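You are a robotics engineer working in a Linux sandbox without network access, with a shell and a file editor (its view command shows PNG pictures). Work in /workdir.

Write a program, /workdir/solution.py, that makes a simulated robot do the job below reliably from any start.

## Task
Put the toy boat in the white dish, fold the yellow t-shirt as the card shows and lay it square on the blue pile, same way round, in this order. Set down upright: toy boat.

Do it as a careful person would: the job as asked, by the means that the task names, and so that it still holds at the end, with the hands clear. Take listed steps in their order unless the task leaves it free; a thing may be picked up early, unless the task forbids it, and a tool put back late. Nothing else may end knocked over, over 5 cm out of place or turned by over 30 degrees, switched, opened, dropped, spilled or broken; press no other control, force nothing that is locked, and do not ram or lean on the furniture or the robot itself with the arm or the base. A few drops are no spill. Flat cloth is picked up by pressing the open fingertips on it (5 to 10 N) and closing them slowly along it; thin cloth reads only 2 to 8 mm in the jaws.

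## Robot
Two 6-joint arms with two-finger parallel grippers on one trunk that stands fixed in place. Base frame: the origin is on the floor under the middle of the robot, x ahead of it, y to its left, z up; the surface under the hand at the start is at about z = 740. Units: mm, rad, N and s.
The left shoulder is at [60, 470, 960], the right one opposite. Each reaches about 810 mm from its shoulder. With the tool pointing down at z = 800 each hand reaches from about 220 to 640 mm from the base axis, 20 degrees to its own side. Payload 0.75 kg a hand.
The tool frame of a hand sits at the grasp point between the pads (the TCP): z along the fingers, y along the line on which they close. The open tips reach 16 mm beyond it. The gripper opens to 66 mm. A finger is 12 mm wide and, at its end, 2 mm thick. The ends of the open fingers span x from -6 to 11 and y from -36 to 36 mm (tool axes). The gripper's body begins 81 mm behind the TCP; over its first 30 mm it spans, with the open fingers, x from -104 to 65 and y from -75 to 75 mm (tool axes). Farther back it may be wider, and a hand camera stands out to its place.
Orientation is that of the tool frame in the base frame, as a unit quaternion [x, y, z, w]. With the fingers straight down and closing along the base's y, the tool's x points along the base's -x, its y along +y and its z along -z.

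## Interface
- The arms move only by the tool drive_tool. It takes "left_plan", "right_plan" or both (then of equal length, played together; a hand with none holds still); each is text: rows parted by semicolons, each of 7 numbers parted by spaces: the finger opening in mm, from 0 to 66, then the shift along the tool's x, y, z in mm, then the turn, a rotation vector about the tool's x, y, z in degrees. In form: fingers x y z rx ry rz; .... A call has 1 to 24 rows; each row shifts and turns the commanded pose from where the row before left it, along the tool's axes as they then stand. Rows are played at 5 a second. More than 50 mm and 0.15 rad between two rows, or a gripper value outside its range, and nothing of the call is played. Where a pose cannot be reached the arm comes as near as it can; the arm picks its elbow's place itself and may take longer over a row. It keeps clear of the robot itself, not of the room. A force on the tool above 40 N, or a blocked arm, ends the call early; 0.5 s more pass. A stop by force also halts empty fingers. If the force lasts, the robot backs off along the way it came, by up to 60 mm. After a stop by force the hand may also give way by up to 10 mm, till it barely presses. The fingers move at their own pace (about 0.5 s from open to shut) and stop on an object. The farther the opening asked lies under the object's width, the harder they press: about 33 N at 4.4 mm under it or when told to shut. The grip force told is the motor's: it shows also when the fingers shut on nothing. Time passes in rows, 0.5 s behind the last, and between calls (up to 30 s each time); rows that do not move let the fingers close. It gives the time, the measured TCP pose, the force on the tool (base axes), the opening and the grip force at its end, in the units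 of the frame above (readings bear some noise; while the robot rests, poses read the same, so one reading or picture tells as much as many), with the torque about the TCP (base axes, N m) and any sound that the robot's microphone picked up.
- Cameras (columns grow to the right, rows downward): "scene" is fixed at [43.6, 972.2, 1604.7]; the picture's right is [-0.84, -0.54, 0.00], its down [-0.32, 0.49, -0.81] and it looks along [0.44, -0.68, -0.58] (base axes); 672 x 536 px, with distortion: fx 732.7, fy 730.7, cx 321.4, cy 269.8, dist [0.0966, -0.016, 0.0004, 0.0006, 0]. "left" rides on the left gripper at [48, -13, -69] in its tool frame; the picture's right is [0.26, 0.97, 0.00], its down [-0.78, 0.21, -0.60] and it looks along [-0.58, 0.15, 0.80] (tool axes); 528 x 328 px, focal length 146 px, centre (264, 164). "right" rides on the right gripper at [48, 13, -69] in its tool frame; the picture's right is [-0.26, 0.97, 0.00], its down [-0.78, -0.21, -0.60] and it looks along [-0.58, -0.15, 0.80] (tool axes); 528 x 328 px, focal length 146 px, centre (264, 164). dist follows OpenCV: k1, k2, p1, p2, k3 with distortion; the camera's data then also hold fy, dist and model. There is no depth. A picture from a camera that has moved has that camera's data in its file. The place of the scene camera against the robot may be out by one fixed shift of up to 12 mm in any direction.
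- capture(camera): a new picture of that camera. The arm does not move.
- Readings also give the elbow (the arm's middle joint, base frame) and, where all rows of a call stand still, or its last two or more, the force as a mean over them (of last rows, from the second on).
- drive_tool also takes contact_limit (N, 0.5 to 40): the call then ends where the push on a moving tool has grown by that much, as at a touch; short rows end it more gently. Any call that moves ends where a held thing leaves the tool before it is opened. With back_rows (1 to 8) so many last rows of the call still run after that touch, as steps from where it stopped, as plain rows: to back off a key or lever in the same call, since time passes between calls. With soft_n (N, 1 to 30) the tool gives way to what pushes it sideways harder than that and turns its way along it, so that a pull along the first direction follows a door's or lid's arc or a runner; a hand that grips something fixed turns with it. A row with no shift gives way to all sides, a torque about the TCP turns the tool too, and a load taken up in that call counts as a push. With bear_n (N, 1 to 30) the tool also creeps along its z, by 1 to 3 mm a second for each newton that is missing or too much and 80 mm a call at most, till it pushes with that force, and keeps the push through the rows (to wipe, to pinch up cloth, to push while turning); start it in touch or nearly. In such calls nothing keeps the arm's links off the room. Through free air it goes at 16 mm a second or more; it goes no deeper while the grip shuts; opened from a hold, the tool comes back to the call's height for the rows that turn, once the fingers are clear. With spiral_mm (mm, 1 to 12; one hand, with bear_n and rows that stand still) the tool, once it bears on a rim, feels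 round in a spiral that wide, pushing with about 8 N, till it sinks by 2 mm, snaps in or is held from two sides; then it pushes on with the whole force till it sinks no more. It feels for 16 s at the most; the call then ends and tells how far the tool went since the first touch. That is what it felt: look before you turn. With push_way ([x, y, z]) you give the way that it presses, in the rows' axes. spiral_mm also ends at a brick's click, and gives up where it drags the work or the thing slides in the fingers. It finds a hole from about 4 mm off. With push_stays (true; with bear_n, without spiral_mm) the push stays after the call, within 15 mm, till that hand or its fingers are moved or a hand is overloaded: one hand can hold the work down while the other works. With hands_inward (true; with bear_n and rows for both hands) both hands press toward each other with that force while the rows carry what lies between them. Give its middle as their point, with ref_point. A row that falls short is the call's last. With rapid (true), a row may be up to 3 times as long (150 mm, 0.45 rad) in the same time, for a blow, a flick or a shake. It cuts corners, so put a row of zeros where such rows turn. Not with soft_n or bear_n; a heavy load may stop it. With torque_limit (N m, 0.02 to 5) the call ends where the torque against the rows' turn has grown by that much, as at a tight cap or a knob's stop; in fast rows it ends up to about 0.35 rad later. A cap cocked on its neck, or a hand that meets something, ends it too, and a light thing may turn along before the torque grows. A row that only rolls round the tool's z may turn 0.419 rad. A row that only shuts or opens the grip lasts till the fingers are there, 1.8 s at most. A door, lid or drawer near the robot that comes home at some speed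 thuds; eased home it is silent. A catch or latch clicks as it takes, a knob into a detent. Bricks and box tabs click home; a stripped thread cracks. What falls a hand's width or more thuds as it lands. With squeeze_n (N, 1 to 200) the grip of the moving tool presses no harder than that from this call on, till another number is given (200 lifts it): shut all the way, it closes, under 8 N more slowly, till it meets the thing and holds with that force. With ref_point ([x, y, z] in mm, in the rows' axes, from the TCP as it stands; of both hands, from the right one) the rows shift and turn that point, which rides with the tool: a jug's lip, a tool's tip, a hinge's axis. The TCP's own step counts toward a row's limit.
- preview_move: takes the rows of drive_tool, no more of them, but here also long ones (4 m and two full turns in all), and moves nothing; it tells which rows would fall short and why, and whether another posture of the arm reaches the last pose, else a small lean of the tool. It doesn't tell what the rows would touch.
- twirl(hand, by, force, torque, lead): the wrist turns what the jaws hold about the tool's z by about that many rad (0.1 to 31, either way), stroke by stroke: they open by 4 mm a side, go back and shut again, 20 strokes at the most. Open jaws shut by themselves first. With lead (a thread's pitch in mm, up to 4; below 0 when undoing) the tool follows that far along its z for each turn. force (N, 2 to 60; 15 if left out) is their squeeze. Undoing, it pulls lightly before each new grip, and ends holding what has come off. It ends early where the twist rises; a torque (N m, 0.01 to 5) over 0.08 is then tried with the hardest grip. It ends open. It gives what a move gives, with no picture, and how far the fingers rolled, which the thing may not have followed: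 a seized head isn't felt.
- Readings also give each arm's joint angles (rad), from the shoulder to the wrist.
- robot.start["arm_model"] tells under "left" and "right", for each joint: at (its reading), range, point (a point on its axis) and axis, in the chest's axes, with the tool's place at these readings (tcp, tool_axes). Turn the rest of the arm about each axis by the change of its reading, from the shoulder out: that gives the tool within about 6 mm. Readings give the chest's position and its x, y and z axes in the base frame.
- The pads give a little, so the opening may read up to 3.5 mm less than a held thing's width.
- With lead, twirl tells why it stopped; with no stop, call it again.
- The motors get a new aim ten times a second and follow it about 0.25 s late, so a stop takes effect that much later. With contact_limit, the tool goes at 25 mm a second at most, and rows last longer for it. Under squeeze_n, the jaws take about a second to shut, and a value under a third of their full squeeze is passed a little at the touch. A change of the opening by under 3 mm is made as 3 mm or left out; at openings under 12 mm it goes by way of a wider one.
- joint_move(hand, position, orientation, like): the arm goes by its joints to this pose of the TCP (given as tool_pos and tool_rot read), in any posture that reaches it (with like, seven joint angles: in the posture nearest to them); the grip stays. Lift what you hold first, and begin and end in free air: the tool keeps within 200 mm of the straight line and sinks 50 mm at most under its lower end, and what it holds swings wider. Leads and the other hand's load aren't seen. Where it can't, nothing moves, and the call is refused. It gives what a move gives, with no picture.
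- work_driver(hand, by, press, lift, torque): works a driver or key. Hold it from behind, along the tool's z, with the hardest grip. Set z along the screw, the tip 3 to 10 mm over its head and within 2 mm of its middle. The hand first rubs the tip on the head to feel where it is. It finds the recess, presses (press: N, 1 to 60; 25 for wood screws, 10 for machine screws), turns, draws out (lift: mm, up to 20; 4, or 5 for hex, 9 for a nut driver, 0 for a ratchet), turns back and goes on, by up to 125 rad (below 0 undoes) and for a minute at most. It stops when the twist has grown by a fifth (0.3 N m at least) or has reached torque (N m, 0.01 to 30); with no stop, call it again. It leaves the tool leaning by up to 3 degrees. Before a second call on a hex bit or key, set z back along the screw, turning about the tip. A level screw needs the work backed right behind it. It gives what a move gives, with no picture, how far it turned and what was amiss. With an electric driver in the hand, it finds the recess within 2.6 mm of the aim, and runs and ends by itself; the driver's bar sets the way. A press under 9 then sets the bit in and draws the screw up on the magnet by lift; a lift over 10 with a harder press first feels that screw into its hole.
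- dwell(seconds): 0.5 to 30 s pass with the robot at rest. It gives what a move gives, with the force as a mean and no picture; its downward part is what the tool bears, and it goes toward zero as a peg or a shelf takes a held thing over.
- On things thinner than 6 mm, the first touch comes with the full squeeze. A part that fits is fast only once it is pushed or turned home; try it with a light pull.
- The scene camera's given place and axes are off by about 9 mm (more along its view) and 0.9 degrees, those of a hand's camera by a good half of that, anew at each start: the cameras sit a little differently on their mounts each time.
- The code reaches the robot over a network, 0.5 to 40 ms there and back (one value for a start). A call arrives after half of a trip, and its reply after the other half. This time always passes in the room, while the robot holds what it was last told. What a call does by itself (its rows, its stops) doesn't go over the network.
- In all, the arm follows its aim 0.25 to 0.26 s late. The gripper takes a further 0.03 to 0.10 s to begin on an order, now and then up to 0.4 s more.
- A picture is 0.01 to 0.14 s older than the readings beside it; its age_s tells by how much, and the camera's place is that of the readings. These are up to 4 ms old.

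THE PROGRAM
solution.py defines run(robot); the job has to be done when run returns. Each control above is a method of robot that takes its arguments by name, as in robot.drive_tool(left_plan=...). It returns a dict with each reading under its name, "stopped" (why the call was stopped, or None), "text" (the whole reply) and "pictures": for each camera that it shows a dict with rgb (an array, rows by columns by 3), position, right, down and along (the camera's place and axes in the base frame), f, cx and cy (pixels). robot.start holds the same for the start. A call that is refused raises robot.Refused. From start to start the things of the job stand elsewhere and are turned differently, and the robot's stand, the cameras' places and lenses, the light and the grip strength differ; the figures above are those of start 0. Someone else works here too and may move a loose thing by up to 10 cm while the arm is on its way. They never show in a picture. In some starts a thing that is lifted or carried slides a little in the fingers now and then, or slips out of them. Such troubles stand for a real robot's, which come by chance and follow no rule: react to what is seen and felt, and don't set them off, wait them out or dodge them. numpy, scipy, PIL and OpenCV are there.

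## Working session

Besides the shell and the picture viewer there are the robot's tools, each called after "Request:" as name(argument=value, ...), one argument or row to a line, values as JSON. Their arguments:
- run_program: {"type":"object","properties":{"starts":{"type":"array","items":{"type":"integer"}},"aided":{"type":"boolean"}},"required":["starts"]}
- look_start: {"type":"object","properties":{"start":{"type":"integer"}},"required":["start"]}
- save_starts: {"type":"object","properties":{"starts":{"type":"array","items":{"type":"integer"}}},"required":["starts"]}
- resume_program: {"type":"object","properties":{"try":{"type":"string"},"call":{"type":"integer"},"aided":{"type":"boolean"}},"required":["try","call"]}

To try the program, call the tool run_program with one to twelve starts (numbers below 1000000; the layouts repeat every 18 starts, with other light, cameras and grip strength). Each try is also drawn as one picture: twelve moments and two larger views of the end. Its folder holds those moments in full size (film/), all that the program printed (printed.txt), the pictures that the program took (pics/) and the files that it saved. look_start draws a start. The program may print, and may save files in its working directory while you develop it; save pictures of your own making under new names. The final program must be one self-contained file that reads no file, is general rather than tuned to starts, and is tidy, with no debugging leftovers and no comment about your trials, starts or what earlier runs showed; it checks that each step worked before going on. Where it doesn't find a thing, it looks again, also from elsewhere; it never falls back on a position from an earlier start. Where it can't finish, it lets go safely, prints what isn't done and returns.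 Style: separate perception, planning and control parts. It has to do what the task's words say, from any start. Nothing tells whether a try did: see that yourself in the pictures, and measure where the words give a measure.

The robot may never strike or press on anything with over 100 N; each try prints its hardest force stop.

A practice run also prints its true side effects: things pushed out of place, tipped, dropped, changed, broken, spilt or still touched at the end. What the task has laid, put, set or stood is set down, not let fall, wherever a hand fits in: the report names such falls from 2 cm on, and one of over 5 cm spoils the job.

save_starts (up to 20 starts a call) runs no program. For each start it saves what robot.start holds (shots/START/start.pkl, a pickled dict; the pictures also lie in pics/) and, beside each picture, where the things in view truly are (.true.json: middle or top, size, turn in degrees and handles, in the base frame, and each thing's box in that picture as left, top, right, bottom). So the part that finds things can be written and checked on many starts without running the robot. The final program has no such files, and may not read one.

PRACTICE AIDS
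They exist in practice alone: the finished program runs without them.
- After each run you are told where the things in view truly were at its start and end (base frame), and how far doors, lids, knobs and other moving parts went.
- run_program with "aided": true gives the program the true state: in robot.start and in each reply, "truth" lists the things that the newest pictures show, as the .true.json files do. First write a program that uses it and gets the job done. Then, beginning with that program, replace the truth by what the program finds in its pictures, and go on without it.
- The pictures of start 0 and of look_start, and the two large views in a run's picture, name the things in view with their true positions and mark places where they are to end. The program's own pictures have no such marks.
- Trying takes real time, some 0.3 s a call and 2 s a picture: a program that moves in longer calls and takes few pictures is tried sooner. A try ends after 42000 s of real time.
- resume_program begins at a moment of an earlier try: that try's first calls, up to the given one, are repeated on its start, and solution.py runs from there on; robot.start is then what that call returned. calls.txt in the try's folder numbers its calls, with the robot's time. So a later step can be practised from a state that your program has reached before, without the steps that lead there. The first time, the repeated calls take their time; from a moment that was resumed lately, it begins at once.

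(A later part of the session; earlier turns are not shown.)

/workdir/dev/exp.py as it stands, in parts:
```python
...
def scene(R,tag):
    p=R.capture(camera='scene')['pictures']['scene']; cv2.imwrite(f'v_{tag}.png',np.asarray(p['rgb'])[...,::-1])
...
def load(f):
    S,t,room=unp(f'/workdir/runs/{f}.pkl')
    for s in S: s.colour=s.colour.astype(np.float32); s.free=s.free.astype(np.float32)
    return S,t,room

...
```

```bash
cd /workdir; sed -n '/^def find_dish/,/^def /p;/^def rim_shows/,/^def /p' dev/src/p45_find.py; sed -n 1,60p dev/src/p45_find.py; ls runs/029_start14/pics | tail -30
```

```text
def find_dish(shots, grid, keep_out):
    """The rim of the dish: the bright, rounded rectangle that best stands out from the table."""
    white, seen = whiteness(shots, grid)
    best, best_contrast = None, 1.08
    for level in np.arange(0.85, 1.7, 0.05):
        bright = grid.opened(ndimage.binary_fill_holes((white > level) & seen), 12)
        for blob in blobs(bright):
            if not 5000 < grid.area(blob) < 25000:
                continue
            box = Box.around(grid.xy[blob])
            if (grid.area(blob) < 0.85 * box.size.prod() or box.size[0] > 1.7 * box.size[1]
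                    or any(thing.distance(box.centre) < 30 for thing in keep_out)):
                continue
            inner, outer = (grid.sample(white, along_sides(box, margin)).mean(axis=0) for margin in (-2, 5))
            contrast = np.sort(inner / np.maximum(outer, 0.1))[:2].mean()
            if contrast > best_contrast:
                best, best_contrast = box, contrast
    return best


def rim_shows(shot, dish):
def rim_shows(shot, dish):
    """Whether the dish is still in its place, from a close picture that shows only part of it."""
    grid = Grid.around(dish.centre, 110, 1.0)
    white, seen = whiteness([shot], grid)
    across = np.array([along_sides(dish, margin) for margin in range(-14, 15, 2)])
    shown = (grid.sample(seen & (white > 0.35), across) > 0.99).all(axis=0)
    profile = grid.sample(white, across[:, shown])
    steps = (profile[:-3] / profile[3:]).max(axis=0)
    print('rim', shown.sum(), np.round(np.percentile(steps, [10, 30, 50, 70]) * 100) if shown.any() else None)  #DBG
    return shown.sum() < 5 or np.median(steps) > 1.2


def find_boat(shots, grid, deck_z):
# ======================================================================================
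# Perception: the things on the table
# ======================================================================================

class Placed:
    """Converts between the table's axes and those of a thing with a `centre` and a `yaw`."""

    def local(self, points):
        return turned(np.asarray(points)[..., :2] - self.centre, -self.yaw)

    def world(self, points):
        return self.centre + turned(points, self.yaw)


class Frame(Placed, namedtuple("Frame", "centre yaw")):
    """Level axes."""


class Box(Placed, namedtuple("Box", "centre yaw size")):
    """A level rectangle; its first side runs along `yaw`."""

    @classmethod
    def around(cls, points):
        centre, size, angle = cv2.minAreaRect(np.asarray(points, np.float32))
        box = cls(np.array(centre), np.radians(angle), np.array(size))
        return box if size[0] >= size[1] else cls(box.centre, box.yaw + np.pi / 2, box.size[::-1])

    def reversed(self):
        return self._replace(yaw=wrap(self.yaw + np.pi))

    def corners(self, margin=0.0):
        return self.world(np.array([[1, 1], [1, -1], [-1, -1], [-1, 1]]) * (self.size / 2 + margin))

    def distance(self, points):
        """Distance to the rectangle's outline, negative inside it."""
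        beyond = np.abs(self.local(points)) - self.size / 2
        return norm(np.maximum(beyond, 0)) + np.minimum(beyond.max(axis=-1), 0)


def excess(picture, channel, over):
    """By which share of it one colour channel exceeds another."""
    return (picture[..., channel] - picture[..., over]) / (np.maximum(picture[..., channel], 0) + 0.05)


def is_red(picture):
    return excess(picture, 0, 1) > 0.45


def is_blue(picture):
    return excess(picture, 2, 0) > 0.3


def is_yellow(picture):
    return (excess(picture, 1, 2) > 0.37) & ~is_red(picture)


def blobs(mask):
    labels, count = ndimage.label(mask)
    return [labels == label for label in range(1, count + 1)]

103_left.json
103_left.png
106_right.json
106_right.png
108_left.json
108_left.png
110_left.json
110_left.png
113_left.json
113_left.png
115_left.json
115_left.png
117_right.json
117_right.png
120_right.json
120_right.png
122_left.json
122_left.png
124_right.json
124_right.png
127_right.json
127_right.png
130_left.json
130_left.png
132_left.json
132_left.png
135_left.json
135_left.png
137_left.json
137_left.png
```

```bash
cd /workdir; ls runs/029_start14/pics | grep png | tr '\n' ' '; sed -n '/^def whiteness/,/^def find_dish/p' dev/src/p45_find.py; python3 - <<'E'
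import cv2,glob,numpy as np
fs=sorted(glob.glob('/workdir/runs/029_start14/pics/*.png'))
ims=[cv2.imread(f) for f in fs if 55<int(f.split('/')[-1][:3])<112]
ims=ims[:12]+[ims[0]*0]*(12-len(ims))
cv2.imwrite('/tmp/m.png',np.vstack([np.hstack(ims[k:k+3]) for k in (0,3,6,9)]))
E
```

```text
000_left.png 000_right.png 000_scene.png 004_left.png 005_right.png 007_left.png 009_right.png 011_left.png 012_right.png 015_left.png 016_right.png 018_left.png 019_right.png 021_left.png 022_right.png 025_left.png 026_right.png 028_left.png 029_right.png 031_left.png 032_right.png 035_left.png 036_right.png 039_left.png 041_right.png 057_left.png 059_left.png 061_left.png 064_right.png 066_left.png 068_left.png 071_left.png 073_left.png 075_right.png 078_left.png 080_right.png 090_left.png 099_left.png 101_left.png 103_left.png 106_right.png 108_left.png 110_left.png 113_left.png 115_left.png 117_right.png 120_right.png 122_left.png 124_right.png 127_right.png 130_left.png 132_left.png 135_left.png 137_left.png def whiteness(shots, grid):
    """How bright the table is at the height of the dish's rim, and where that is seen."""
    picture, quality = mosaic(shots, grid, TABLE_Z + 18)
    return cv2.GaussianBlur(picture.min(axis=2), None, 0.7), quality > 0


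def along_sides(box, margin):
    """Points along each of a box's four sides, so far outside them."""
    corners = box.corners(margin)
    return np.linspace(corners, np.roll(corners, 1, axis=0), 14)[2:-2]


def find_dish(shots, grid, keep_out):
```

View /tmp/m.png

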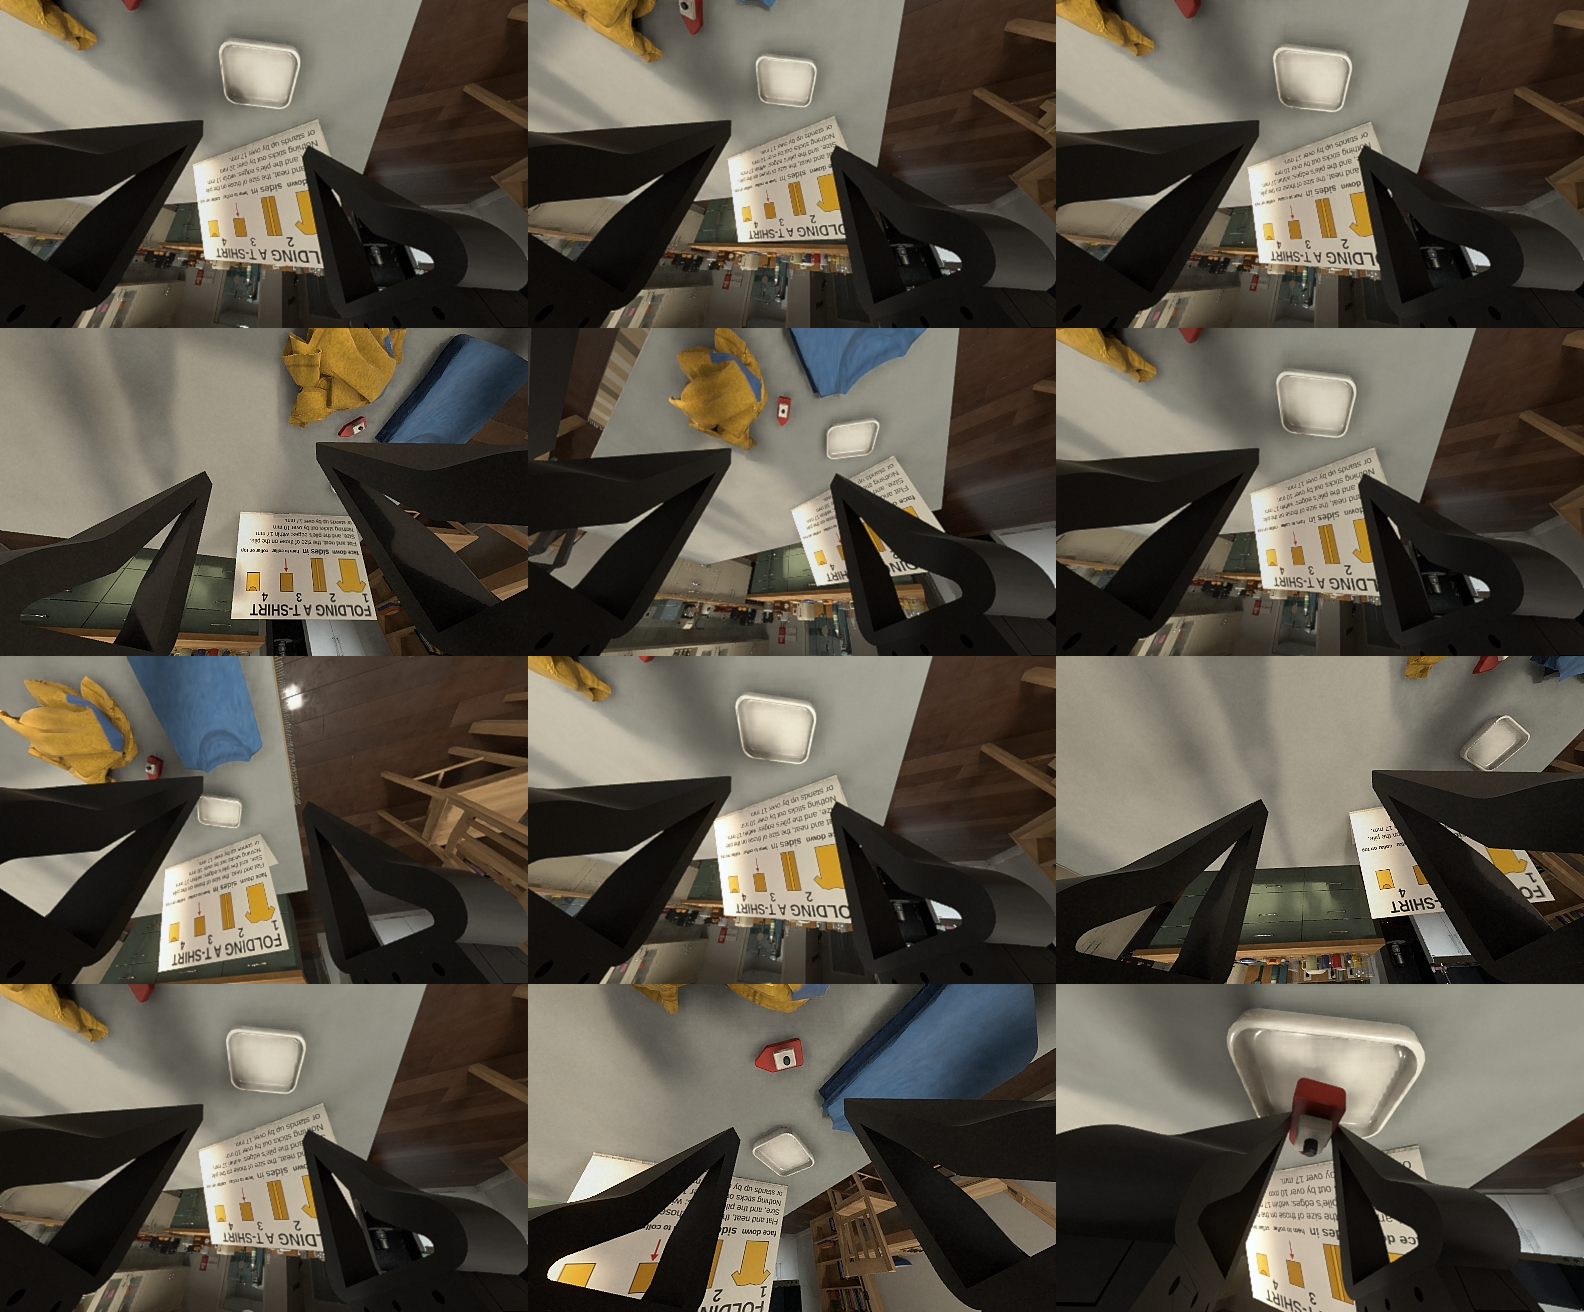

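```bash
cd /workdir; sed -n 1,50p dev/src/p30_calib.py; sed -n '/^def find_boat/,$p' dev/src/p45_find.py; cat runs/029_start14/pics/057_left.json; echo; sed -n 57,60p runs/029_start14/calls.log | cut -c1-400; cat runs/02[789]_*/out.txt | grep "^dish" | grep -o "size=array(\[.*\]))" | awk -F'[][,]' '{print int($2),int($3)}' | sort | uniq -c | sort -k2n | tr '\n' ';'; python3 - <<'E'
import pickle,glob,json
for f in sorted(glob.glob('/workdir/shots/*/pics/*scene.true.json'))[:18]:
    t=json.load(open(f)); t=t if isinstance(t,list) else t.get('things',t)
    print([ (x['name'],x.get('size')) for x in t if 'dish' in x['name']],end=' ')
E
```

```text
# ======================================================================================
# Perception: cameras and their calibration
# ======================================================================================

class Shot:
    """A picture of a hand's camera, with the readings at which it was taken."""

    def __init__(self, hand, picture, tool, opening):
        self.hand, self.opening = hand, opening
        self.rgb = np.asarray(picture["rgb"])
        self.focal = picture["f"]
        self.centre = np.array([picture["cx"], picture["cy"]]) - 0.5
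        self.joints = inverse(hand, tool)
        axes = Rotation.from_matrix(np.array([picture[k] for k in ("right", "down", "along")]).T).as_matrix()
        self.mount = Pose(tool.R.T @ (picture["position"] - tool.p), tool.R.T @ axes)
        self.place(np.zeros(12))

    def place(self, errors):
        """Sets the camera's pose from six joint offsets and the mount's shift and turn."""
        tool = forward(self.hand, self.joints + errors[:6])
        self.position = tool.p + tool.R @ (self.mount.p + errors[6:9])
        self.axes = tool.R @ from_rotvec(errors[9:]) @ self.mount.R
        return self

    def local_rays(self, pixels):
        return unit(at_height((np.asarray(pixels, float) - self.centre) / self.focal, 1.0))

    def rays(self, pixels):
        return self.local_rays(pixels) @ self.axes.T

    def on_plane(self, pixels, z):
        rays = self.rays(pixels)
        return self.position + rays * ((z - self.position[2]) / np.minimum(rays[..., 2:], -1e-3))

    def project(self, points):
        local = (points - self.position) @ self.axes
        depth = local[..., 2:]
        return np.where(depth > 5, local[..., :2] / np.maximum(depth, 5) * self.focal + self.centre, -1e4)


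def features(shot):
    """SIFT points of the room, as pixels and descriptors; the black robot is left out."""
    top = shot.rgb.max(axis=2).astype(int)
    black = ((top < 45) & (top - shot.rgb.min(axis=2) < 10)).astype(np.uint8)
    free = 1 - cv2.dilate(cv2.morphologyEx(black, cv2.MORPH_OPEN, np.ones((7, 7))), np.ones((11, 11)))
    grey = cv2.resize(cv2.cvtColor(shot.rgb, cv2.COLOR_RGB2GRAY), None, fx=1.5, fy=1.5,
                      interpolation=cv2.INTER_CUBIC)
    sift = cv2.SIFT_create(1200, contrastThreshold=0.02, enable_precise_upscale=True)
    points, words = sift.detectAndCompute(grey, cv2.resize(free, grey.shape[::-1]))
    if len(points) < 2:
def find_boat(shots, grid, deck_z):
    """The boat's hull: a red blob of its size that isn't a print on the shirt. Yaw points to the bow."""
    picture, _ = mosaic(shots, grid, deck_z)
    red, yellow = is_red(picture), is_yellow(picture)
    hulls = []
    for blob in blobs(grid.closed(red, 10)):
        if grid.area(blob) > 200:
            box = Box.around(grid.xy[blob])
            around = np.abs(box.distance(grid.xy) - 12) < 8
            if 25 < box.size[0] < 100 and 14 < box.size[1] < 60 and yellow[around].mean() < 0.5:
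                hulls.append(blob)
    if not hulls:
        return None
    points = grid.xy[grid.fill(hull(grid, max(hulls, key=np.sum)))]
    yaw = heading(np.linalg.eigh(np.cov(points.T))[1][:, 1])
    low, high = (f(turned(points, -yaw), axis=0) for f in (np.min, np.max))
    boat = Box(turned((low + high) / 2, yaw), yaw, high - low)
    return boat if boat.local(points)[:, 0].mean() < 0 else boat.reversed()


def find_yellow(shots, room, z):
    """Where the yellow shirt lies, as a mask on the ROOM grid."""
    yellow = is_yellow(mosaic(shots, ROOM, z)[0]) & (room.card.distance(ROOM.xy) > 0)
    yellow &= ROOM.depth(ROOM.fill(room.table)) > -40
    return ndimage.binary_fill_holes(largest(ROOM.closed(ROOM.opened(yellow, 8), 8)))


Room = namedtuple("Room", "table card pile dish")


def find_room(shots, points):
    """The things that the arms must keep clear of; None if one of them isn't found."""
    table, card, pile = find_table(shots), find_card(points), find_pile(shots, PILE_TOP)
    if table is None or card is None or pile is None:
        return None
    dish = find_dish(shots, BENCH, [card, pile])
    return dish and Room(table, card, pile, dish)


{"position": [505.1, 146.2, 1009.1], "right": [0.2735, 0.9546, -0.1179], "down": [0.5803, -0.066, 0.8118], "along": [0.7672, -0.2903, -0.572], "f": 146.4, "cx": 264.0, "cy": 164.0, "age_s": 0.072}
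{"n": 57, "name": "capture", "real": 216.8, "kw": {"camera": "left"}, "r": {"stopped": null, "taken": ""}, "shirt": {"name": "yellow t-shirt", "centre": [378.0, -110.0, 768.0], "corners": [[488.0, -172.0, 747.0], [394.0, -12.0, 778.0], [297.0, -21.0, 753.0], [349.0, -218.0, 751.0]], "top_z": 813.0, "own_corners": [[317.0, -84.0, 742.0], [335.0, -175.0, 742.0], [362.0, -205.0, 741.0], [344.0, -23.0
{"n": 58, "name": "drive_tool", "real": 220.3, "kw": {"left_plan": "66.0 -4.53 24.27 14.42 -0.605 -1.092 -2.207;66.0 -12.11 55.87 34.44 -1.418 -2.546 -5.130;66.0 -15.45 53.82 36.38 -1.419 -2.543 -5.109;66.0 -7.93 22.02 16.47 -0.606 -1.089 -2.183;66.0 0.00 0.00 0.00 -0.000 -0.000 -0.000", "rapid": true}, "r": {"stopped": null, "time_s": 60.9, "left_tool_pos": [568.3, 121.5, 961.5], "left_tool_rot":
{"n": 59, "name": "capture", "real": 220.8, "kw": {"camera": "left"}, "r": {"stopped": null, "taken": ""}, "shirt": {"name": "yellow t-shirt", "centre": [378.0, -110.0, 768.0], "corners": [[488.0, -172.0, 747.0], [394.0, -12.0, 778.0], [297.0, -21.0, 753.0], [349.0, -218.0, 751.0]], "top_z": 813.0, "own_corners": [[317.0, -84.0, 742.0], [335.0, -175.0, 742.0], [362.0, -205.0, 741.0], [344.0, -23.0
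{"n": 60, "name": "drive_tool", "real": 223.9, "kw": {"left_plan": "66.0 16.13 7.92 -21.39 -0.366 3.067 -0.843;66.0 39.94 19.37 -47.70 -0.851 7.155 -1.955;66.0 44.83 21.53 -42.10 -0.854 7.151 -1.944;66.0 20.97 10.17 -15.38 -0.368 3.064 -0.832;66.0 -0.00 -0.00 -0.00 -0.000 0.000 -0.000", "rapid": true}, "r": {"stopped": null, "time_s": 62.5, "left_tool_pos": [472.4, 241.9, 1046.2], "left_tool_rot":
      6 120 96;     19 120 95;      1 121 94;      2 121 99;      3 121 97;     11 121 95;     34 121 96;      2 122 100;      3 122 99;      5 122 98;      7 122 96;      9 122 97;      1 123 101;      1 123 99;      1 124 102;      3 124 101;[('white dish', [108.0, 84.0]), ('white dish', [120.0, 95.0, 22.0])] [('white dish', [108.0, 84.0]), ('white dish', [120.0, 95.0, 22.0])] [('white dish', [108.0, 84.0]), ('white dish', [120.0, 95.0, 22.0])] [('white dish', [108.0, 84.0]), ('white dish', [120.0, 95.0, 22.0])] [('white dish', [108.0, 84.0]), ('white dish', [120.0, 95.0, 22.0])] [('white dish', [108.0, 84.0]), ('white dish', [120.0, 95.0, 22.0])] [('white dish', [108.0, 84.0])] [('white dish', [108.0, 84.0]), ('white dish', [120.0, 95.0, 22.0])] [('white dish', [108.0, 84.0]), ('white dish', [120.0, 95.0, 22.0])] [('white dish', [108.0, 84.0])] [('white dish', [108.0, 84.0]), ('white dish', [120.0, 95.0, 22.0])] [('white dish', [108.0, 84.0]), ('white dish', [120.0, 95.0, 22.0])] [('white dish', [108.0, 84.0]), ('white dish', [120.0, 95.0, 22.0])] [('white dish', [108.0, 84.0]), ('white dish', [120.0, 95.0, 22.0])] [('white dish', [108.0, 84.0])] [('white dish', [108.0, 84.0]), ('white dish', [120.0, 95.0, 22.0])] [('white dish', [108.0, 84.0]), ('white dish', [120.0, 95.0, 22.0])] [('white dish', [108.0, 84.0]), ('white dish', [120.0, 95.0, 22.0])] 
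```

```bash
cd /workdir/dev; wc -l src/*.py; cat src/p00_head.py src/p10_kin.py src/p20_control.py
```

```text
    34 src/p00_head.py
   216 src/p10_kin.py
   155 src/p20_control.py
   118 src/p30_calib.py
   119 src/p40_see.py
   195 src/p45_find.py
   183 src/p47_shirt.py
   180 src/p50_plan.py
   215 src/p55_clothplan.py
   195 src/p60_job.py
   139 src/p70_cloth.py
   130 src/p75_spread.py
   120 src/p80_fold.py
   170 src/p85_stack.py
  2169 total
"""Put the toy boat in the dish, then fold the yellow t-shirt and lay it on the blue pile.

Parts: geometry and kinematics, control, perception, planning, and the job's steps.
Lengths are in mm, angles in rad, positions in the robot's base frame.
"""
import itertools
from collections import namedtuple

import cv2
import numpy as np
from scipy import ndimage
from scipy.optimize import least_squares
from scipy.spatial import cKDTree
from scipy.spatial.transform import Rotation

class DBG: pass  #DBG
HANDS = ("left", "right")
TABLE_Z = 740.0
PILE_TOP = TABLE_Z + 42
UP = np.array([0.0, 0.0, 1.0])


class Trouble(Exception):
    """A step of the job could not be done."""


class Mishap(Trouble):
    """Something did not go as a step expected; things have to be looked at afresh."""


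class OutOfReach(Mishap):
    """A planned move leads where an arm cannot go."""


# ======================================================================================
# Geometry and kinematics
# ======================================================================================

SHOULDER = {"left": np.array([60.0, 470.0, 960.0]), "right": np.array([60.0, -470.0, 960.0])}
MIRROR = {"left": -1.0, "right": 1.0}
UPPER_ARM = np.array([60.0, 0.0, 300.0])
UPPER_ARM_LOWEST = 1.385
FOREARM = 300.0
WRIST_TO_TCP, WRIST_SPAN = 199.7, 590.0
TCP_TO_TIP, TIP_TO_BODY = 16.0, 97.0
TRUNK_FACE, TRUNK_TOP = 170.0, 865.0
JOINT_LOW = np.array([-3.05, -1.81, 0.2, -3.05, -1.83, -3.05])
JOINT_HIGH = np.array([3.05, 1.22, 3.10, 3.05, 2.19, 3.05])

Pose = namedtuple("Pose", "p R")


def other(hand):
    return "left" if hand == "right" else "right"


def norm(v):
    return np.linalg.norm(v, axis=-1)


def unit(v):
    v = np.asarray(v, float)
    return v / np.maximum(norm(v), 1e-9)[..., None]


def wrap(angle):
    return (angle + np.pi) % (2 * np.pi) - np.pi


def heading(v):
    return np.arctan2(v[1], v[0])


def direction(angle):
    return np.array([np.cos(angle), np.sin(angle)])


def left_of(v):
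    return np.array([-v[1], v[0]])


def at_height(xy, z):
    xy = np.asarray(xy, float)[..., :2]
    return np.concatenate([xy, np.full(xy.shape[:-1] + (1,), z)], axis=-1)


def rot_y(angle):
    c, s = np.cos(angle), np.sin(angle)
    return np.array([[c, 0, s], [0, 1, 0], [-s, 0, c]])


def rot_z(angle):
    c, s = np.cos(angle), np.sin(angle)
    return np.array([[c, -s, 0], [s, c, 0], [0, 0, 1]])


def turned(points, angle):
    return np.asarray(points, float) @ rot_z(angle)[:2, :2].T


def from_rotvec(vector):
    return Rotation.from_rotvec(vector).as_matrix()


def to_rotvec(matrix):
    return Rotation.from_matrix(matrix).as_rotvec()


def moved(pose, shift):
    return Pose(pose.p + shift, pose.R)


def blend(a, b, t):
    return Pose(a.p + (b.p - a.p) * t, a.R @ from_rotvec(to_rotvec(a.R.T @ b.R) * t))


def tool_axes(yaw, lean=0.0, toward=None):
    """Fingers down and closing across `yaw`, then leaned to point toward an azimuth."""
    toward = yaw if toward is None else toward
    axis = np.array([np.sin(toward), -np.cos(toward), 0.0])
    return from_rotvec(axis * lean) @ rot_z(yaw) @ np.diag([-1.0, 1.0, -1.0])


def tip_pose(tip, axes):
    """The tool pose that has the middle between the fingertips at `tip`."""
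    return Pose(np.asarray(tip, float) - axes[:, 2] * TCP_TO_TIP, axes)


def tip_of(pose):
    return pose.p + pose.R[:, 2] * TCP_TO_TIP


def forward(hand, q):
    sign = MIRROR[hand]
    upper = rot_z(sign * q[0]) @ rot_y(q[1])
    fore = upper @ rot_y(q[2])
    axes = fore @ rot_z(sign * q[3]) @ rot_y(q[4]) @ rot_z(sign * q[5])
    wrist = SHOULDER[hand] + upper @ UPPER_ARM + fore[:, 2] * FOREARM
    return Pose(wrist + axes[:, 2] * WRIST_TO_TCP, axes)


def inverse(hand, pose):
    """Joint angles with the elbow up and the wrist bent down; None when out of reach."""
    sign, upper = MIRROR[hand], norm(UPPER_ARM)
    crank = np.arctan2(UPPER_ARM[0], UPPER_ARM[2])
    wrist = pose.p - pose.R[:, 2] * WRIST_TO_TCP - SHOULDER[hand]
    span = norm(wrist)
    if not 60 < span < upper + FOREARM:
        return None
    swing = heading(wrist)
    rise = np.arccos((upper ** 2 + span ** 2 - FOREARM ** 2) / (2 * upper * span))
    shoulder = np.arctan2(norm(wrist[:2]), wrist[2]) - rise - crank
    elbow = np.arccos((span ** 2 - upper ** 2 - FOREARM ** 2) / (2 * upper * FOREARM)) + crank
    rest = (rot_z(swing) @ rot_y(shoulder + elbow)).T @ pose.R
    return np.array([sign * swing, shoulder, elbow, sign * np.arctan2(rest[1, 2], rest[0, 2]),
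                     np.arccos(np.clip(rest[2, 2], -1, 1)), sign * np.arctan2(rest[2, 1], -rest[2, 0])])


def within_span(hand, pose):
    """Whether shoulder and elbow bring the wrist to this pose with a margin."""
    wrist = pose.p - pose.R[:, 2] * WRIST_TO_TCP - SHOULDER[hand]
    lowest_elbow = np.array([np.sin(UPPER_ARM_LOWEST), np.cos(UPPER_ARM_LOWEST)]) * norm(UPPER_ARM)
    in_plane = np.array([norm(wrist[:2]), wrist[2]])
    return 60 < norm(wrist) < WRIST_SPAN and (in_plane[1] > lowest_elbow[1] or norm(in_plane - lowest_elbow) < FOREARM)


def clear_of_trunk(pose):
    """Whether the gripper stays off the robot's trunk, a low slab behind the table's edge."""
    tip = tip_of(pose)
    body = tip - pose.R[:, 2] * TIP_TO_BODY
    return tip[2] > TRUNK_TOP or (tip[0] > 205 and body[0] > 268 - 0.3 * (tip[2] - TABLE_Z))


def reachable(hand, pose):
    """Whether the arm takes this pose inside its limits and away from singular postures."""
    if not (within_span(hand, pose) and clear_of_trunk(pose)):
        return False
    q = inverse(hand, pose)
    return bool(np.all(q > JOINT_LOW + 0.1) and np.all(q < JOINT_HIGH - 0.02)
                and 0.2 < q[4] < 2.07 and abs(q[3]) < 1.9 and abs(q[5]) < 2.9)


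# The gripper's body, its camera, its fingers and the wrist, as corners of boxes in the tool's axes.
GRIPPER_BOXES = np.array([[[-104, -75, -135], [65, 75, -81]], [[28, -34, -95], [62, 34, -60]],
                          [[-15, -50, -81], [15, 50, -20]], [[-8, -30, -20], [11, 30, 16]],
                          [[-50, -50, -250], [50, 50, -135]]], float)
GRIPPER_POINTS = np.array([point for box in GRIPPER_BOXES for point in itertools.product(*np.linspace(*box, 4).T)])


def body_points(pose):
    """Points all over the gripper behind its fingers."""
    return pose.p + GRIPPER_POINTS[GRIPPER_POINTS[:, 2] < -50] @ pose.R.T


def hand_gap(a, b):
    """About how much room is left between two grippers at these poses."""
    def gap(one, two):
        points = (one.p + GRIPPER_POINTS @ one.R.T - two.p) @ two.R
        beyond = np.maximum(GRIPPER_BOXES[:, 0] - points[:, None], points[:, None] - GRIPPER_BOXES[:, 1])
        return (norm(np.maximum(beyond, 0)) + np.minimum(beyond.max(axis=-1), 0)).min()

    return 200.0 if norm(a.p - b.p) > 520 else min(gap(a, b), gap(b, a))


def azimuth(hand, point):
    return heading(np.asarray(point)[:2] - SHOULDER[hand][:2])


def leaned(pose, angle, toward):
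    """The pose turned about its fingertips, so that it points more toward an azimuth."""
    return tip_pose(tip_of(pose), from_rotvec(np.array([np.sin(toward), -np.cos(toward), 0.0]) * angle) @ pose.R)


def yaw_of(axes):
    """The tool's yaw, once its lean is taken out."""
    upright = from_rotvec(unit(np.cross(axes[:, 2], -UP)) * np.arccos(np.clip(-axes[2, 2], -1, 1))) @ axes
    return heading(-upright[:, 0])


def made_reachable(hand, pose):
    """The pose with as little lean added or taken away as lets the arm reach it; None if none does."""
    if reachable(hand, pose):
        return pose
    tip = tip_of(pose)
    for share in (0.0, 0.5, 1.0):
        start = tip_pose(tip, blend(pose, Pose(tip, tool_axes(yaw_of(pose.R))), share).R)
        straight_wrist = within_span(hand, start) and inverse(hand, start)[4] < 1.2
        for sign, angle in itertools.product((-1, 1) if straight_wrist else (1, -1), np.arange(0.0, 1.7, 0.02)):
            trial = leaned(start, sign * angle, azimuth(hand, tip))
            for _ in range(20):
                trial = trial if clear_of_trunk(trial) else leaned(trial, 0.04, np.pi)
            if reachable(hand, trial):
                return trial
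    return None


def kept_apart(poses, movable, gap):
    """Both hands' poses, the movable ones turned about their fingertips until the gap is kept; or None."""
    poses = dict(poses)
    turns = [from_rotvec(0.05 * unit(axis)) for axis in itertools.product((-1, 0, 1), (-1, 0, 1), (0,)) if any(axis)]
    for _ in range(25):
        if hand_gap(*poses.values()) >= gap:
            return poses
        for hand in movable:
            trials = [tip_pose(tip_of(poses[hand]), turn @ poses[hand].R) for turn in turns + [rot_z(0.1), rot_z(-0.1)]]
            trials = [trial for trial in trials if reachable(hand, trial) and body_points(trial)[:, 2].min() > TABLE_Z + 8]
            poses[hand] = max(trials, key=lambda trial: hand_gap(trial, poses[other(hand)]), default=poses[hand])
    return None


# ======================================================================================
# Control
# ======================================================================================

OPEN, SHUT = 66.0, 0.0
ROWS_PER_CALL = 24
ROW_SHIFT, ROW_TURN = 46.0, 0.135
HAND_GAP = 14.0

Leg = namedtuple("Leg", "poses grips step rows", defaults=({}, {}, 44.0, 1))


class Arms:
    """Moves both hands to true poses.

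    The robot takes steps relative to its last command, so that command is tracked here.
    `offset` holds the calibrated errors of the joint readings, `push` what is added to
    the commanded joints to overcome their friction. After a stop a hand is `adrift`: its
    command is known only roughly until it is anchored again.
    """

    def __init__(self, robot):
        self.robot = robot
        self.offset = {hand: np.zeros(6) for hand in HANDS}
        self.push = {hand: np.zeros(6) for hand in HANDS}
        self.grip = {hand: OPEN for hand in HANDS}
        self.read, self.opening, self.force = {}, {}, {}
        self.adrift = set(HANDS)
        self._note(robot.start)
        self.command = dict(self.read)
        self.goal = dict(self.read)

    def _note(self, reply):
        self.time = reply["time_s"]
        for hand in HANDS:
            axes = Rotation.from_quat(reply[hand + "_tool_rot"]).as_matrix()
            self.read[hand] = Pose(np.array(reply[hand + "_tool_pos"], float), axes)
            self.opening[hand] = reply[hand + "_opening"]
            self.force[hand] = np.array(reply[hand + "_wrist_force"], float)

    def _shifted(self, hand, pose, change):
        q = inverse(hand, pose)
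        return pose if q is None else forward(hand, q + change)

    def pose(self, hand):
        """Where the tool truly is."""
        return self._shifted(hand, self.read[hand], self.offset[hand])

    def tip(self, hand):
        return tip_of(self.pose(hand))

    def set_offsets(self, offset):
        self.offset = offset
        self.goal = {hand: self._shifted(hand, self.command[hand], offset[hand] - self.push[hand])
                     for hand in HANDS}

    def _row(self, hand, pose, grip):
        last = self.command[hand]
        aim = self._shifted(hand, pose, self.push[hand] - self.offset[hand])
        shift = np.round(last.R.T @ (aim.p - last.p), 2)
        turn = np.round(np.degrees(to_rotvec(last.R.T @ aim.R)), 3)
        self.command[hand] = Pose(last.p + last.R @ shift, last.R @ from_rotvec(np.radians(turn)))
        return "%.1f %.2f %.2f %.2f %.3f %.3f %.3f" % (grip, *shift, *turn)

    @staticmethod
    def _count_rows(starts, ends, step, turn):
        return int(np.ceil(max([max(norm(ends[h].p - starts[h].p) / step,
                                    norm(to_rotvec(starts[h].R.T @ ends[h].R)) / turn) for h in ends] + [1])))

    def _feasible(self, poses, others):
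        """The poses, leaned as far as the arms' reach and the other hand demand."""
        fixed = {hand: made_reachable(hand, pose) for hand, pose in poses.items()}
        if any(pose is None for pose in fixed.values()):
            print('UNREACHABLE', {h: (tip_of(p), p.R[:, 2]) for h, p in poses.items() if fixed[h] is None})  #DBG
            raise OutOfReach("a move would leave the arms' reach")
        fixed = kept_apart({**others, **fixed}, poses, min(hand_gap(*others.values()), HAND_GAP))
        if fixed is None:
            print('HANDS MEET', {h: tip_of(p) for h, p in poses.items()})  #DBG
            raise OutOfReach("a move would make the hands meet")
        return {hand: fixed[hand] for hand in poses}

    def _interpolate(self, legs, rapid):
        """One (poses, grips) pair for each row; every pose is one that the arm can reach."""
        rows, poses, grips = [], dict(self.goal), dict(self.grip)
        most_shift, most_turn = np.array([ROW_SHIFT, ROW_TURN]) * (3 if rapid else 1)
        for leg in legs:
            starts, ends, grips = dict(poses), self._feasible(leg.poses, poses), {**grips, **leg.grips}
            count = max(leg.rows, self._count_rows(starts, ends, leg.step, 0.9 * most_turn))
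            for t in np.arange(1, count + 1) / count:
                stop = self._feasible({hand: blend(starts[hand], ends[hand], t) for hand in ends}, poses)
                pieces = self._count_rows(poses, stop, most_shift, most_turn)
                rows += [({**poses, **{hand: blend(poses[hand], stop[hand], part) for hand in stop}}, grips)
                         for part in np.arange(1, pieces + 1) / pieces]
                poses = rows[-1][0]
        return rows

    def move(self, *legs, **options):
        """Plays the legs one after the other; False if the robot stopped or fell short on the way."""
        hands = [h for h in HANDS if any(h in leg.poses or h in leg.grips for leg in legs)]
        if any(leg.step > ROW_SHIFT for leg in legs):
            options["rapid"] = True
        rows = self._interpolate(legs, "rapid" in options)
        for first in range(0, len(rows), ROWS_PER_CALL):
            part = rows[first:first + ROWS_PER_CALL]
            plans = {hand + "_plan": ";".join(self._row(hand, poses[hand], grips[hand]) for poses, grips in part)
                     for hand in hands}
            reply = self.robot.drive_tool(**plans, **options)
            self._note(reply)
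            self.goal, self.grip = part[-1]
            if reply["stopped"] or "out of reach" in reply["text"]:
                print('TEXT', reply["text"][reply["text"].find('chest axes') + 60:][:400].replace('\n', ' / '))  #DBG
                for hand in hands:
                    self._restart_from_reading(hand)
                return False
        return True

    def _restart_from_reading(self, hand):
        self.adrift.add(hand)
        self.command[hand] = self.read[hand]
        self.goal[hand] = self.pose(hand)
        self.push[hand] = np.zeros(6)

    def book_creep(self, hand):
        """Takes the level way that a pressing move has crept into the tracked command."""
        crept = at_height(self.tip(hand) - tip_of(self.goal[hand]), 0)
        self.goal[hand], self.command[hand] = moved(self.goal[hand], crept), moved(self.command[hand], crept)
        self.adrift.add(hand)

    def go(self, poses, step=44.0):
        """A straight move that ends at rest."""
        return self.move(Leg(poses, step=step), Leg())

    def anchor(self, hand, pose):
        """A move in free air to an absolute pose, which makes the tracked command exact."""
        aim = self._shifted(hand, pose, -self.offset[hand])
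        self._note(self.robot.joint_move(hand=hand, position=aim.p.tolist(),
                                         orientation=Rotation.from_matrix(aim.R).as_quat().tolist()))
        self.command[hand], self.goal[hand], self.push[hand] = aim, pose, np.zeros(6)
        self.adrift.discard(hand)

    def settle(self, hands, tolerance=2.0, tries=3):
        """Works off what friction leaves between the goal and the true fingertips."""
        for _ in range(tries):
            off = [h for h in hands if norm(self.tip(h) - tip_of(self.goal[h])) > tolerance]
            if not off:
                return
            for hand in off:
                error = inverse(hand, self.goal[hand]) - inverse(hand, self.pose(hand))
                self.push[hand] = np.clip(self.push[hand] + error, -0.035, 0.035)
            self.move(Leg({hand: self.goal[hand] for hand in off}))

    def capture(self, hand):
        return Shot(hand, self.robot.capture(camera=hand)["pictures"][hand], self.read[hand], self.opening[hand])
```

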